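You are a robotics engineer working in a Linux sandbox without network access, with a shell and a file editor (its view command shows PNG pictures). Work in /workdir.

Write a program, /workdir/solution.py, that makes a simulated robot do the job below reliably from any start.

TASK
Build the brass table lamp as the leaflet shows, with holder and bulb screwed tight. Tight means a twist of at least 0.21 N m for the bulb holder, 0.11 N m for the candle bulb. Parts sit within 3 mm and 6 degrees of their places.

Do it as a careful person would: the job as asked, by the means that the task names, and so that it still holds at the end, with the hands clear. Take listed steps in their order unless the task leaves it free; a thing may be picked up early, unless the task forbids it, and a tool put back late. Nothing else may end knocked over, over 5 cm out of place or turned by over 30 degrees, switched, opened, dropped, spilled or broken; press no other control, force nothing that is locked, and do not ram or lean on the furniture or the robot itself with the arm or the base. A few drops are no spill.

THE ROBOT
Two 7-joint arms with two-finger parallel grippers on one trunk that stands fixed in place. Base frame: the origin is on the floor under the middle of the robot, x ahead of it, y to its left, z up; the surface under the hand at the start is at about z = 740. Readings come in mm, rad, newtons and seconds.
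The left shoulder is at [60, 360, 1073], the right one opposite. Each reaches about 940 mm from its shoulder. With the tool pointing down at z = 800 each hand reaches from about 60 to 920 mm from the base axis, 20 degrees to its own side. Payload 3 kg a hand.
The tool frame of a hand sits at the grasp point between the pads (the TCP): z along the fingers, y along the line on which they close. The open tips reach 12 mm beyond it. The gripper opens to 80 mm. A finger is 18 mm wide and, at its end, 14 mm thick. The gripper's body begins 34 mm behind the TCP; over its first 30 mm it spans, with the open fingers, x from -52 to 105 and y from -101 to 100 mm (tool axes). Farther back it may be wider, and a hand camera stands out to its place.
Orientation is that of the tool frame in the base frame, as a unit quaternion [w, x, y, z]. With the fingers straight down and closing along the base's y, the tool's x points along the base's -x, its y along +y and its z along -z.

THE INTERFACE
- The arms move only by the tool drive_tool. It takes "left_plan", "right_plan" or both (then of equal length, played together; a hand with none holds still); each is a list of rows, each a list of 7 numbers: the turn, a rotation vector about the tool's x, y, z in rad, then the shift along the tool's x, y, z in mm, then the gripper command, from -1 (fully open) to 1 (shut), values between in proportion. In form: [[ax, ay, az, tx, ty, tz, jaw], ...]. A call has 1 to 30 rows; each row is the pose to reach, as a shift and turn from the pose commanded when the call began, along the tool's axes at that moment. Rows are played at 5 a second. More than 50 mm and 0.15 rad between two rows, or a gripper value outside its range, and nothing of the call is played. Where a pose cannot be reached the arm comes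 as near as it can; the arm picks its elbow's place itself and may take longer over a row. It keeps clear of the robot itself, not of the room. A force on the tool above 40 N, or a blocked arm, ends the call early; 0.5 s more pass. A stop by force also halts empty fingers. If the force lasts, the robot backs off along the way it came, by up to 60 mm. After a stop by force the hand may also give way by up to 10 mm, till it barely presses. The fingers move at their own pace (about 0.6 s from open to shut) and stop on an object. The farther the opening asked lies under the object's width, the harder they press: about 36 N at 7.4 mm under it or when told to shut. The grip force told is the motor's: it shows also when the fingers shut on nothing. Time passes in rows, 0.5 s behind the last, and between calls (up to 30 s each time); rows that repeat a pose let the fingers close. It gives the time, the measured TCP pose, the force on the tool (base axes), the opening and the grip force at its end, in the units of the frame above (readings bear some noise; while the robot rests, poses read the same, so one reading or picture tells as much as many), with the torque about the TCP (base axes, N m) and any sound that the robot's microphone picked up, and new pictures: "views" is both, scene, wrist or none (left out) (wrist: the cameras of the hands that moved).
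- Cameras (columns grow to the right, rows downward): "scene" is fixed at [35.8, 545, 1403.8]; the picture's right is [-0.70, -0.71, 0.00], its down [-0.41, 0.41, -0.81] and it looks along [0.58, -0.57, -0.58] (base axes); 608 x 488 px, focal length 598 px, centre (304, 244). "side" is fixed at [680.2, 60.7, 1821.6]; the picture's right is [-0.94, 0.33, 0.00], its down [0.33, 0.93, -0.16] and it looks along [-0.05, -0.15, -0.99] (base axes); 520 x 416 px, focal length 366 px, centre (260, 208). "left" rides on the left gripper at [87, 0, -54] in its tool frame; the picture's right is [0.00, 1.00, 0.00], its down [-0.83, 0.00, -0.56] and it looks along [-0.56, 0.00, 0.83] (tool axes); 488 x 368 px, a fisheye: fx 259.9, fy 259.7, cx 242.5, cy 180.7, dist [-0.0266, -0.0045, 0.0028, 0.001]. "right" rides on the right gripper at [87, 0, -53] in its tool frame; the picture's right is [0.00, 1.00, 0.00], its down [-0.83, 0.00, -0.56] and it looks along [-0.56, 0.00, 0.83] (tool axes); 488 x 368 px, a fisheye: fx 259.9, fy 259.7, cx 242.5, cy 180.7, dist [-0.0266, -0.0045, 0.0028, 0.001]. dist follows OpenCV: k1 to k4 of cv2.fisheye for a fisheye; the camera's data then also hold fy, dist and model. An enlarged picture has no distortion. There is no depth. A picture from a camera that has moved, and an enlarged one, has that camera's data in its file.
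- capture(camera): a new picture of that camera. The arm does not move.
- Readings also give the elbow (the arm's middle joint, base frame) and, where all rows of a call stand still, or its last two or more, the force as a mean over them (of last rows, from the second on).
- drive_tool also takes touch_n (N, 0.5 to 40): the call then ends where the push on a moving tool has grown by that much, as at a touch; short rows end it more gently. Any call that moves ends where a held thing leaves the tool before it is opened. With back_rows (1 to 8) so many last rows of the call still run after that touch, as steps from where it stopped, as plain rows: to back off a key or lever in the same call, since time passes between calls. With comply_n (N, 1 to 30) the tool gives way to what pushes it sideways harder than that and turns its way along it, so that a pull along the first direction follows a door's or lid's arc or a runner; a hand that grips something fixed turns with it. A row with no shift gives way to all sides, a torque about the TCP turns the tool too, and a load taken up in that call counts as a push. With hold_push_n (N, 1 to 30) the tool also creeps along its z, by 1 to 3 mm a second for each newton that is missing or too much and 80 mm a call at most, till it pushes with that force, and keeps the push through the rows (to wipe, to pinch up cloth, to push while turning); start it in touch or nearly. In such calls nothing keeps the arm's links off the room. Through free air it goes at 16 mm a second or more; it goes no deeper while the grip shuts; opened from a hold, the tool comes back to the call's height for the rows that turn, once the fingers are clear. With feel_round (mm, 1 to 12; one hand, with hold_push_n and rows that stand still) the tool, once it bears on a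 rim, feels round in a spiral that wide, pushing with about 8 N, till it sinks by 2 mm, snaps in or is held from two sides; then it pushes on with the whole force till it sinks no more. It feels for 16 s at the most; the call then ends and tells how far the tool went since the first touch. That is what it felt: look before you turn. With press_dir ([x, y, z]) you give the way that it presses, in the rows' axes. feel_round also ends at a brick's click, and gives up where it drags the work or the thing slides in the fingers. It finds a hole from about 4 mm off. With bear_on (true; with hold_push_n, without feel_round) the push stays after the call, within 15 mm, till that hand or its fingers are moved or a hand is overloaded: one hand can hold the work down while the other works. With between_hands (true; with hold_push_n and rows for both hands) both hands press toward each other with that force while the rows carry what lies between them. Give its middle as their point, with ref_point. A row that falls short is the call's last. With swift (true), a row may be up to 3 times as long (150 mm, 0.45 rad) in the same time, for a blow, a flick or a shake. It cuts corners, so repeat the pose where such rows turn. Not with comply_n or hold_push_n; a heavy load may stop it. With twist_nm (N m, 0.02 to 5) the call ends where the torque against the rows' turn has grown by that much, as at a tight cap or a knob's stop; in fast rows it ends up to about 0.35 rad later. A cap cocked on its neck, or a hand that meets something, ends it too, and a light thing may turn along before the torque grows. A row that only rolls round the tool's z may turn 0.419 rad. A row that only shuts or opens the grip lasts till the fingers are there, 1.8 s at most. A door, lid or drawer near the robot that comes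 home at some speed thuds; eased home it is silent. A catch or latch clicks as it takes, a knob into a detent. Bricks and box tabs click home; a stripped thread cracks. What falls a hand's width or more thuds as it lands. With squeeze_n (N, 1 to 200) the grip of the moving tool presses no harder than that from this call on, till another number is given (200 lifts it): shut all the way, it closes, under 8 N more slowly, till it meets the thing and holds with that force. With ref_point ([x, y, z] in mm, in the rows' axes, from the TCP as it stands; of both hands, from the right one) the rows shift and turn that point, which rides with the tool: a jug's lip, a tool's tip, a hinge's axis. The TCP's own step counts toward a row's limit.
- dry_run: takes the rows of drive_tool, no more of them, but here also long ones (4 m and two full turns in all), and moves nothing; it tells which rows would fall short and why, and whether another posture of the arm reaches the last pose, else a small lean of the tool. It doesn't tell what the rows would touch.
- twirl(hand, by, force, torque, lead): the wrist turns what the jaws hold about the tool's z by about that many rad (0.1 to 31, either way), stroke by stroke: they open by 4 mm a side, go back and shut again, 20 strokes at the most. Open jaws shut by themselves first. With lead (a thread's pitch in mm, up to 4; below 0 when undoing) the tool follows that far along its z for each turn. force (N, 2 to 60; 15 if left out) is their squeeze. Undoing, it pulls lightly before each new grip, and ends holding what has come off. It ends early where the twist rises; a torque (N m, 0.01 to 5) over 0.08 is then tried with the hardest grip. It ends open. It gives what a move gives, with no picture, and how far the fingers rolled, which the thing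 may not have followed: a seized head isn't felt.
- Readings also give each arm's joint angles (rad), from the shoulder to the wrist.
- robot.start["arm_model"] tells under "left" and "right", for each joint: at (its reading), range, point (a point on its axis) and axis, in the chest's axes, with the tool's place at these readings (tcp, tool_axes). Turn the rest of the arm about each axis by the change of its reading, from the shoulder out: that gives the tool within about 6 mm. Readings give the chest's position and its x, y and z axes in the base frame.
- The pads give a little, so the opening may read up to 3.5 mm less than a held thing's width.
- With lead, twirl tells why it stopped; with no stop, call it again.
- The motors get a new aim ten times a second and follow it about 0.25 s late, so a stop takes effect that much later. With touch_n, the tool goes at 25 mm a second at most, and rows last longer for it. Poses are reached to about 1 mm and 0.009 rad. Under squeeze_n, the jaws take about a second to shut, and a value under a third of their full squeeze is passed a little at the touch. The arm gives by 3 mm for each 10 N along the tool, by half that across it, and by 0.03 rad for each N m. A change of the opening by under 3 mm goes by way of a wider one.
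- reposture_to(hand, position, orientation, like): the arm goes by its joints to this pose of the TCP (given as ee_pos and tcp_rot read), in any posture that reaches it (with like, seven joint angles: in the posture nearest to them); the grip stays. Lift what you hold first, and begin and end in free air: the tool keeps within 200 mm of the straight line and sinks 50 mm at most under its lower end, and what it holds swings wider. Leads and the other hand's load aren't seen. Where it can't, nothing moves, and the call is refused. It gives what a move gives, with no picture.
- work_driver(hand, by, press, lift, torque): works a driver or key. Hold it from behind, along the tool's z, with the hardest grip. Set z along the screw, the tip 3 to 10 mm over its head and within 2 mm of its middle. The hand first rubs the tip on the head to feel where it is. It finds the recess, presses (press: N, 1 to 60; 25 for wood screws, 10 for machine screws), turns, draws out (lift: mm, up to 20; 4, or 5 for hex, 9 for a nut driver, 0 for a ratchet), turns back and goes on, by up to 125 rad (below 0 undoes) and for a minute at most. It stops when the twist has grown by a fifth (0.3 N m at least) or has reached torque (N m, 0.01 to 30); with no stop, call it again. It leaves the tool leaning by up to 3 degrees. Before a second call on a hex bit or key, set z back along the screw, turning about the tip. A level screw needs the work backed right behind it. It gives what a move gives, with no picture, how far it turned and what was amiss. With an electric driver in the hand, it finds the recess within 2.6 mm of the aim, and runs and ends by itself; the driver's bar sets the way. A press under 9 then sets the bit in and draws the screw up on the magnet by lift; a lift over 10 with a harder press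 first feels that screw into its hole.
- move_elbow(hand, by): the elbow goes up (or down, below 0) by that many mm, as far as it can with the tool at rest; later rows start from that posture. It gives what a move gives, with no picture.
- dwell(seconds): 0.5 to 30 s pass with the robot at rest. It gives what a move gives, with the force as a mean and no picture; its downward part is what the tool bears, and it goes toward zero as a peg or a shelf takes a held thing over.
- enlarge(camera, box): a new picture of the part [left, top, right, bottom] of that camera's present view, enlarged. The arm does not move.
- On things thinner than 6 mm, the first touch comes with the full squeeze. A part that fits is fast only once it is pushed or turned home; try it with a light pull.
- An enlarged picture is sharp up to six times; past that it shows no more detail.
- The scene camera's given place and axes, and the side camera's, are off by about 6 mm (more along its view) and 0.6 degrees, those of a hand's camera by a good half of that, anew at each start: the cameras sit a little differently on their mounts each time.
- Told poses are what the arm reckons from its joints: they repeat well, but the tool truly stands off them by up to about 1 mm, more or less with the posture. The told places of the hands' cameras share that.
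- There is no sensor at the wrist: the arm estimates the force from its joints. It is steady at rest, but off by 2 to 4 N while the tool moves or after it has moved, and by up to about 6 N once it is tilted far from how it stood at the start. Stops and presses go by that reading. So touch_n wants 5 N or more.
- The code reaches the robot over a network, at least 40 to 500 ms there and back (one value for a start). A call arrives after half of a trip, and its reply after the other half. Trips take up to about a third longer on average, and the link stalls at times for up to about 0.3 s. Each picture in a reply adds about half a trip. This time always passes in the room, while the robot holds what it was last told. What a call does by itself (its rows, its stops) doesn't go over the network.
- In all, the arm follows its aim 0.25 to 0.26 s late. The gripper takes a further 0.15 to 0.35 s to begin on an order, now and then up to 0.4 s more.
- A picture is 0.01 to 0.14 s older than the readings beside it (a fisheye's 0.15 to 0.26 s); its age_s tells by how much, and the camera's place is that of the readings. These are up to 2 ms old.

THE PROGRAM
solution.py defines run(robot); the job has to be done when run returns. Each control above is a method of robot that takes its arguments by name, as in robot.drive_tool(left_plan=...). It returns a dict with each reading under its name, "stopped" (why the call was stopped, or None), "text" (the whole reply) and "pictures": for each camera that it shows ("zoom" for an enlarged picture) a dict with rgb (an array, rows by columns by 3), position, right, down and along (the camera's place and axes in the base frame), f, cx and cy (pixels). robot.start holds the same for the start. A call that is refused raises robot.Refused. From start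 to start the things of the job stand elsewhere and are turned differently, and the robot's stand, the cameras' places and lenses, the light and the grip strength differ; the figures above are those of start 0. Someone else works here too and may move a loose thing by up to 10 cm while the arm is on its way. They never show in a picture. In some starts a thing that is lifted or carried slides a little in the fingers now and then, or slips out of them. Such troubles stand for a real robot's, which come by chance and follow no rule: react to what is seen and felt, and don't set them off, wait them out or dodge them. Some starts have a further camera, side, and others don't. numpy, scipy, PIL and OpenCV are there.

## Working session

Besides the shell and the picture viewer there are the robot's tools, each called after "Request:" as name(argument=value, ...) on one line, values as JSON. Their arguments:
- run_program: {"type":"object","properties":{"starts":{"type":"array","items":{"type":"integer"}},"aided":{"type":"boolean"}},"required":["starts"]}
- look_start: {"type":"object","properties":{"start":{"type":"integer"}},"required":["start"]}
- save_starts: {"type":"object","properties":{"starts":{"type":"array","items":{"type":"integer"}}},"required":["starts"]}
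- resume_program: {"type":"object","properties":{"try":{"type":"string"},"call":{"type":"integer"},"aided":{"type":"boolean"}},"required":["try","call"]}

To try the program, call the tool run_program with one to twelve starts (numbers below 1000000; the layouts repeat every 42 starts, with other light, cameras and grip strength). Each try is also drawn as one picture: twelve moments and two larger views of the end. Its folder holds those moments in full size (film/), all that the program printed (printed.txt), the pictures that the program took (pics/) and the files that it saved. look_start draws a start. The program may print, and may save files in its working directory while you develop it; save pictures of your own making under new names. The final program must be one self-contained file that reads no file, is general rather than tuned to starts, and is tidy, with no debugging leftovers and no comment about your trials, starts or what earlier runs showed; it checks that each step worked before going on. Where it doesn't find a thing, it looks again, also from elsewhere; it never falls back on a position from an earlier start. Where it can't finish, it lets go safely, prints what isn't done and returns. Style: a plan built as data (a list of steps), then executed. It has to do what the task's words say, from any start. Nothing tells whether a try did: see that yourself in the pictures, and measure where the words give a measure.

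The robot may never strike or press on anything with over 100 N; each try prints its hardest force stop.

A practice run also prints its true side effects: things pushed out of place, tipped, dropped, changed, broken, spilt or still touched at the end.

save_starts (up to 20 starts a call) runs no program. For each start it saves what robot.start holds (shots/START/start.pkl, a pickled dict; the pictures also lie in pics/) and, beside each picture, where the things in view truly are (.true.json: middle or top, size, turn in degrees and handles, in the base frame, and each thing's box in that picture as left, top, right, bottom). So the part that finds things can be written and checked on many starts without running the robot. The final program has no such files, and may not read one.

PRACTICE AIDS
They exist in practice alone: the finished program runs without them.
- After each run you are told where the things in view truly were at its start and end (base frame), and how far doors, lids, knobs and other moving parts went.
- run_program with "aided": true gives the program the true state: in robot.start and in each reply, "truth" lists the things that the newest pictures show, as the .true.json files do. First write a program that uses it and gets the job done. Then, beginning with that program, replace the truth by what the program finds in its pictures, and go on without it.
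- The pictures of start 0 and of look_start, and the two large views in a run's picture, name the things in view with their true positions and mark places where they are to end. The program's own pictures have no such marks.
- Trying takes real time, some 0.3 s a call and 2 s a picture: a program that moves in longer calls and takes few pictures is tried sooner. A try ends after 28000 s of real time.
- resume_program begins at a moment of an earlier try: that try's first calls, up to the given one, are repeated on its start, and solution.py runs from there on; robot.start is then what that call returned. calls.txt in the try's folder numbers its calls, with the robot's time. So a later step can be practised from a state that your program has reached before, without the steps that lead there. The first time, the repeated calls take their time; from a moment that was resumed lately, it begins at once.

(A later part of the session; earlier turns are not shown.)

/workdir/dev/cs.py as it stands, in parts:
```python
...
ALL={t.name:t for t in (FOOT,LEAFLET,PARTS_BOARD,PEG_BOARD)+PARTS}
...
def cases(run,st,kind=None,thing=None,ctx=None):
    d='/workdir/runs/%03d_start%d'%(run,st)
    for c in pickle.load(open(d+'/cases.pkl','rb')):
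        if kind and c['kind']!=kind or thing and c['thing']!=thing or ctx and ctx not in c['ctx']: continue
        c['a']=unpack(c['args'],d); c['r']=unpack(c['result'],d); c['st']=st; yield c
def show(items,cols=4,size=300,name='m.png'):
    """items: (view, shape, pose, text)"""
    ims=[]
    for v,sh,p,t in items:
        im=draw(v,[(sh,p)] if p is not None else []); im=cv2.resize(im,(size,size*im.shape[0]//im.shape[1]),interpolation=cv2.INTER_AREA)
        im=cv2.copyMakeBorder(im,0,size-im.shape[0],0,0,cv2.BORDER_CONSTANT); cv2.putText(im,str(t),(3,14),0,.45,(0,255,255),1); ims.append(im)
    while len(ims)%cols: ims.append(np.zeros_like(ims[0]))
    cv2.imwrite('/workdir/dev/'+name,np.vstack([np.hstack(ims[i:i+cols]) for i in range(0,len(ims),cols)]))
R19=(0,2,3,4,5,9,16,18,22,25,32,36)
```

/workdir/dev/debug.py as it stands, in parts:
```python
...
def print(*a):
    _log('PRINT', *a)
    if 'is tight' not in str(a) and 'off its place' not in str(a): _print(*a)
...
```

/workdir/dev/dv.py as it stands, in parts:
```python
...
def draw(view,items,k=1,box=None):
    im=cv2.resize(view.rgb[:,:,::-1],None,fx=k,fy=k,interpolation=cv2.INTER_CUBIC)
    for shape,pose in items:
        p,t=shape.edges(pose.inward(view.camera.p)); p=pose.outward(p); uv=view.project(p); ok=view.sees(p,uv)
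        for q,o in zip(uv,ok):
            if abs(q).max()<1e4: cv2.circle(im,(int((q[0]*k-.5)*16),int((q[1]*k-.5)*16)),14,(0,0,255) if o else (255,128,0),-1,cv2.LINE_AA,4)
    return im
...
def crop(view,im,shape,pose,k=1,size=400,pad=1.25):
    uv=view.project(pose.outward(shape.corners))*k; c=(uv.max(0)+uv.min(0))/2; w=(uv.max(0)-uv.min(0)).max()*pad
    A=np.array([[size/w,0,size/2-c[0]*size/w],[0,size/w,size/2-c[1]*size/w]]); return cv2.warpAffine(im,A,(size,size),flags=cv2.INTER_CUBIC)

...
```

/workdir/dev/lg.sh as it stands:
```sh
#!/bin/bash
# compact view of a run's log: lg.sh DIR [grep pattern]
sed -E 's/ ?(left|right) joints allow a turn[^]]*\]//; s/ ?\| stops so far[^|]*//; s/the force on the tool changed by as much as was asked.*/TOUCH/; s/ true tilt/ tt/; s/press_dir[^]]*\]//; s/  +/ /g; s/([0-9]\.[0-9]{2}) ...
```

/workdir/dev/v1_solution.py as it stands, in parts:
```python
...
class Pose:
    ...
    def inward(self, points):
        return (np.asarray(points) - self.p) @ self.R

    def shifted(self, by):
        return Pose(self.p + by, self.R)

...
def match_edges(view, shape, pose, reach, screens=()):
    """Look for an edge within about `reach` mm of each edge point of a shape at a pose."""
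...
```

```bash
cd /workdir; for s in 0 2 3 4 9 16 18 25 32 36; do echo -n "$s: "; sed -n '/do Screw the bulb holder/,/do Stand/p' runs/019_start$s/log.txt | awk '/ do /{printf "\n    "} /sunk/{gsub(/[][]/," "); if ($6>900 && n++<90) printf "%s(%s) ", $6,$8} /hold_push/{printf "FEEL "} /twirl/{gsub(/[][,]/," "); if(!t[$0~/2.9/]++) printf "| tw "}' | tr -d '\n' | cut -c1-150; echo; done; cd dev; export OMP_NUM_THREADS=1; python3 - <<'E'
from cs import *
items=[]
for n in('bead','bulb holder','bulb','cup'):
    c=next(cases(19,3,'fit_held',n)); items+=[(c['a'][0][0],ALL[n].shape,c['r'].pose,n)]
for n in('bead','bulb holder','bulb','cup'):
    c=next(cases(19,3,'fit_mounted',n)); v=c['a'][0][0]; sh=ALL[n].shape
    im=crop(v,draw(v,[(sh,c['r'].pose)],3),sh,c['r'].pose,3,330); items.append(im)
show(items[:4],4,330); cv2.imwrite('m.png',np.vstack([cv2.imread('m.png'),np.hstack(items[4:])]))
E
```

```text
0:     933.(6.4) FEEL 929.6(3.0) | tw | tw     965.5(0.1)     

2:     928.8(2.9) | tw     965.(-0.2) | tw     

3:     931.8(5.7) FEEL 928.4(2.3) | tw     964.4(-0.5) | tw     

4:     933.3(6.5) FEEL 929.9(3.1) | tw     964.8(-0.1) | tw     

9:     930.9(4.4) | tw 928.(0.0)     967.(0.3) | tw     

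16:     932.9(6.1) FEEL 930.(3.2) | tw 927.6(-0.4) 928.(0.0) 928.2(0.2) 928.2(0.2) 928.2(0.2) 927.7(-0.3) 927.4(-0.6) 

18:     932.5(6.4) FEEL 931.1(5.0) | tw     969.4(1.8) | tw     

25:     931.(4.7) | tw 927.9(-0.1) 928.4(0.4) 928.4(0.4) 927.8(-0.2) 928.1(0.1)     964.6(0.0) | tw 960.7(0.7)     

32:     929.3(2.9) | tw 928.3(0.3)     965.3(0.1) | tw     

36:     929.8(3.3) | tw     965.1(0.2) | tw     
```

View /workdir/dev/m.png

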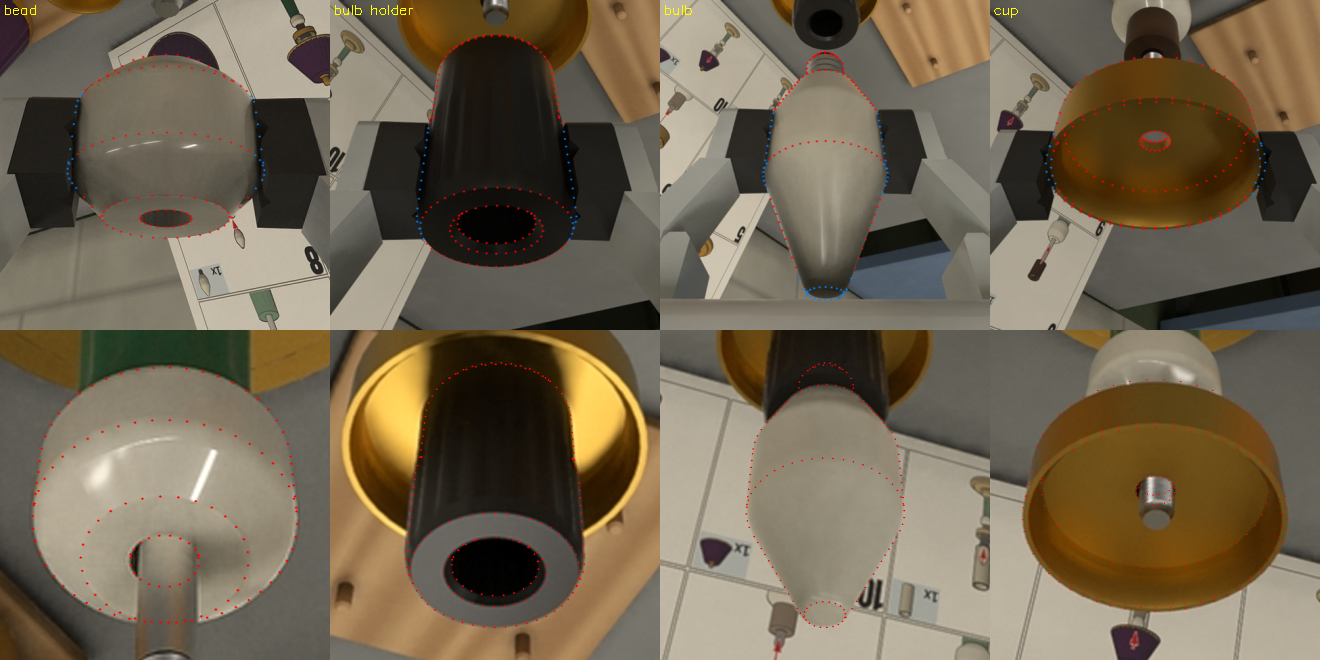

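```bash
cd /workdir/dev; export OMP_NUM_THREADS=1; cat > t25.py <<'E'
from cs import *
# radial misses of silhouette points against height, with poses from the truth-anchored fits
name=sys.argv[1]; th=ALL[name]; sh=th.shape
rows=[]
for st in R19:
  for c in cases(19,st,thing=name):
    if c['kind'] not in('identify','fit_held','fit_mounted') or c['r'].score<.45: continue
    pose=c['r'].pose if c['kind']!='fit_held' else c['r'].pose.shifted(((c['a'][2].p-c['r'].pose.p)@c['a'][3].R[:,0])*c['a'][3].R[:,0])
    scr=c['a'][-1] if isinstance(c['a'][-1],list) else []
    for v in c['a'][0]:
        m=match_edges(v,sh,pose,.7,scr); q=pose.inward(m.points); pl=m.pulls@pose.R; r=np.hypot(*q[:,:2].T); rad=(pl[:,:2]*q[:,:2]).sum(1)/r
        rows+=list(np.c_[r,q[:,2],rad,pl[:,2],m.misses,m.weights,np.full(len(r),c['kind']=='fit_held')])
a=np.array(rows); 
keys=sorted({(round(r,1),round(z,1)) for r,z in sh.profile if r>1})
for r,z in keys:
    b=a[(abs(a[:,0]-r)<.05)&(abs(a[:,1]-z)<.05)]
    if len(b)<30: continue
    w=np.sqrt(b[:,5]); x=np.linalg.lstsq(b[:,2:4]*w[:,None],b[:,4]*w,rcond=None)[0]
    print('corner',r,z,len(b),'w %.2f'%b[:,5].mean(),'dr,dz',x.round(2))
on=np.array([any(abs(x[0]-r)<.05 and abs(x[1]-z)<.05 for r,z in keys) for x in a]); b=a[~on]
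for z in np.arange(0,sh.height,3):
    k=b[(b[:,1]>=z)&(b[:,1]<z+3)&(b[:,0]>8)]
    if len(k)>15: print('side z',z,len(k),'w %.2f out %.2f'%(k[:,5].mean(),np.average(k[:,4]*np.sign(k[:,2]),weights=k[:,5])),end=' | ')
E
python3 t25.py bead; echo; python3 t25.py "bulb holder"
```

```text
corner 4.5 0.8 40 w 0.96 dr,dz [0.01 0.27]
corner 4.5 26.0 1315 w 0.94 dr,dz [-0.   -0.25]
corner 5.3 0.0 80 w 0.87 dr,dz [0.04 0.08]
corner 11.0 0.0 185 w 0.89 dr,dz [ 0.14 -0.12]
corner 11.0 26.0 2183 w 0.67 dr,dz [ 0.02 -0.11]
corner 17.9 7.0 1769 w 0.86 dr,dz [-0.19 -0.67]
corner 17.9 19.0 3288 w 0.73 dr,dz [-0.03  0.13]
side z 0.0 68 w 0.83 out 0.50 | side z 3.0 34 w 0.80 out 0.64 | side z 6.0 168 w 0.83 out 0.11 | side z 9.0 134 w 0.87 out -0.01 | side z 12.0 134 w 0.89 out -0.02 | side z 15.0 268 w 0.94 out -0.00 | side z 18.0 36 w 0.93 out 0.17 | side z 21.0 83 w 0.87 out 0.10 | side z 24.0 40 w 0.89 out -0.09 | 
corner 4.3 1.0 1203 w 0.91 dr,dz [-0.   -0.17]
corner 5.3 0.0 1720 w 0.79 dr,dz [-0.55  0.12]
corner 7.0 24.0 252 w 0.08 dr,dz [ 0.79 -2.01]
corner 7.3 38.7 2993 w 0.95 dr,dz [0.12 0.01]
corner 8.6 40.0 4154 w 0.81 dr,dz [-0.13  0.  ]
corner 13.6 0.0 4754 w 0.82 dr,dz [ 0.19 -0.09]
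corner 14.1 40.0 7817 w 0.86 dr,dz [-0.   -0.04]
corner 14.4 1.5 5234 w 0.63 dr,dz [ 0.15 -0.41]
corner 14.6 17.0 424 w 0.91 dr,dz [ 0.22 -0.92]
corner 15.0 38.0 1630 w 0.96 dr,dz [-0.07 -0.5 ]
corner 15.1 19.0 746 w 0.94 dr,dz [-0.01 -1.19]
side z 0.0 855 w 0.87 out 0.21 | side z 3.0 468 w 0.92 out 0.18 | side z 6.0 936 w 0.92 out 0.18 | side z 9.0 468 w 0.93 out 0.20 | side z 12.0 858 w 0.93 out 0.21 | side z 15.0 334 w 0.91 out 0.16 | side z 18.0 670 w 0.91 out 0.14 | side z 21.0 776 w 0.94 out 0.07 | side z 24.0 388 w 0.94 out 0.07 | side z 27.0 776 w 0.93 out 0.08 | side z 30.0 388 w 0.93 out 0.02 | side z 33.0 776 w 0.96 out 0.12 | side z 36.0 501 w 0.95 out 0.03 | side z 39.0 311 w 0.96 out -0.10 | 
```

```bash
cd /workdir; grep -h fit_mounted runs/019_start*/log.txt | grep -vE "true tilt (0|1)$" | cut -c1-150; dev/lg.sh runs/019_start16 'identify.*bead'; dev/lg.sh runs/019_start9 'sleeve.*tt' | tail -3; cat shots/9/pics/000_scene.true.json | python3 -c "
import json,sys; d=json.load(sys.stdin); d=d if isinstance(d,list) else d.get('things',d); print([t for t in d if 'sleeve' in t['name']])"; for s in 0 2 3 4 5 9 16 18 22 25 32 36; do grep -h "identify" runs/019_start$s/log.txt | sed -E 's/.*score ([0-9.]+) ([a-z ]+) at.*tilt ([0-9.]+) \| err \[ *(.*)\] true tilt (.*)/\2;\1;\3;\4;\5/' ; done | python3 -c "
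import sys,numpy as np
D={}
for l in sys.stdin:
    n,s,t,e,tt=l.strip().split(';'); e=np.abs(np.array(e.split(),float)).max(); ok=e<3 and abs(float(t)-float(tt))<5
    D.setdefault(n,[]).append((ok,float(s),e,float(t),tt))
for n,v in D.items(): print(n,'ok',sum(x[0] for x in v),'min %.2f'%min([x[1] for x in v if x[0]]),'bad',[(x[1],int(x[2]),x[3],x[4]) for x in v if not x[0] and x[1]>.25][:5])"
```

```text
 158 303.1 identify 3.4s score 0.58 bead at [368.1 268.1 755.9] tilt 94.3 | err [ 0.1 0.1 -1.1] tt 94
 233 407.9 identify 4.3s score 0.60 bead at [339.8 -39.1 756.2] tilt 94.5 | err [-0.2 -0.1 -0.8] tt 94
 360 611.7 fit_pose 0.1s score 0.63 sleeve at [379.8 -3. 749.1] tilt 90.3 | err [ 0.8 -2. -0.9] tt 90
 376 636.2 fit_held 0.2s score 0.77 sleeve at [609.2 -82.7 930.8] tilt 1.5 | err [ 0.2 -2.7 -1.2] tt 1
 386 654.1 fit_mounted 0.1s score 0.65 sleeve at [608.7 -80.5 876. ] tilt 0.3 | err [-0.3 -1.5 -2. ] tt 0
[{'name': 'wooden sleeve', 'centre': [693.0, 58.0, 750.0], 'size': [22.0, 22.0, 20.0], 'yaw': -101.0, 'tilt': 90, 'foot_top_z': [736.0, 765.0], 'box': [253, 289, 267, 303]}]
collar ok 13 min 0.72 bad []
column ok 15 min 0.77 bad []
bead ok 14 min 0.58 bad []
sleeve ok 13 min 0.68 bad [(0.35, 2, 96.2, '90'), (0.34, 2, 0.0, '90')]
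cup ok 12 min 0.75 bad []
bulb holder ok 42 min 0.47 bad []
bulb ok 9 min 0.58 bad [(0.31, 515, 56.4, '0')]
chimney ok 8 min 0.51 bad [(0.38, 587, 13.7, '90'), (0.28, 590, 8.8, '90'), (0.35, 587, 12.9, '90'), (0.36, 587, 13.1, '90'), (0.32, 589, 7.9, '90')]
shade ok 7 min 0.63 bad []
```

```bash
cd /workdir; wc -l dev/src/*.py; ls dev
```

```text
   55 dev/src/00_head.py
  229 dev/src/10_geom.py
   51 dev/src/15_things.py
  207 dev/src/20_view.py
  148 dev/src/30_find.py
  233 dev/src/40_arms.py
  195 dev/src/50_plan.py
  480 dev/src/60_work.py
   25 dev/src/70_run.py
 1623 total
build.sh
cs.py
debug.py
dv.py
fake.py
fitprof.py
gt.pkl
gt.py
lg.sh
m.png
mont.py
mounts.pkl
prof.out
prof0.py
prof1.py
sim.out
sim.py
src
t1.py
t10.py
t11.py
t12.py
t13.py
t14.py
t2.py
t20.py
t21.py
t22.py
t23.py
t24.py
t25.py
t3.py
t4.py
t5.py
t6.py
t7.py
t8.py
t9.py
tq.py
truth.py
v1_solution.py
x1.py
x2.py
x3.py
x4.py
x5.py
x6.py
x7.py
xlib.py
```

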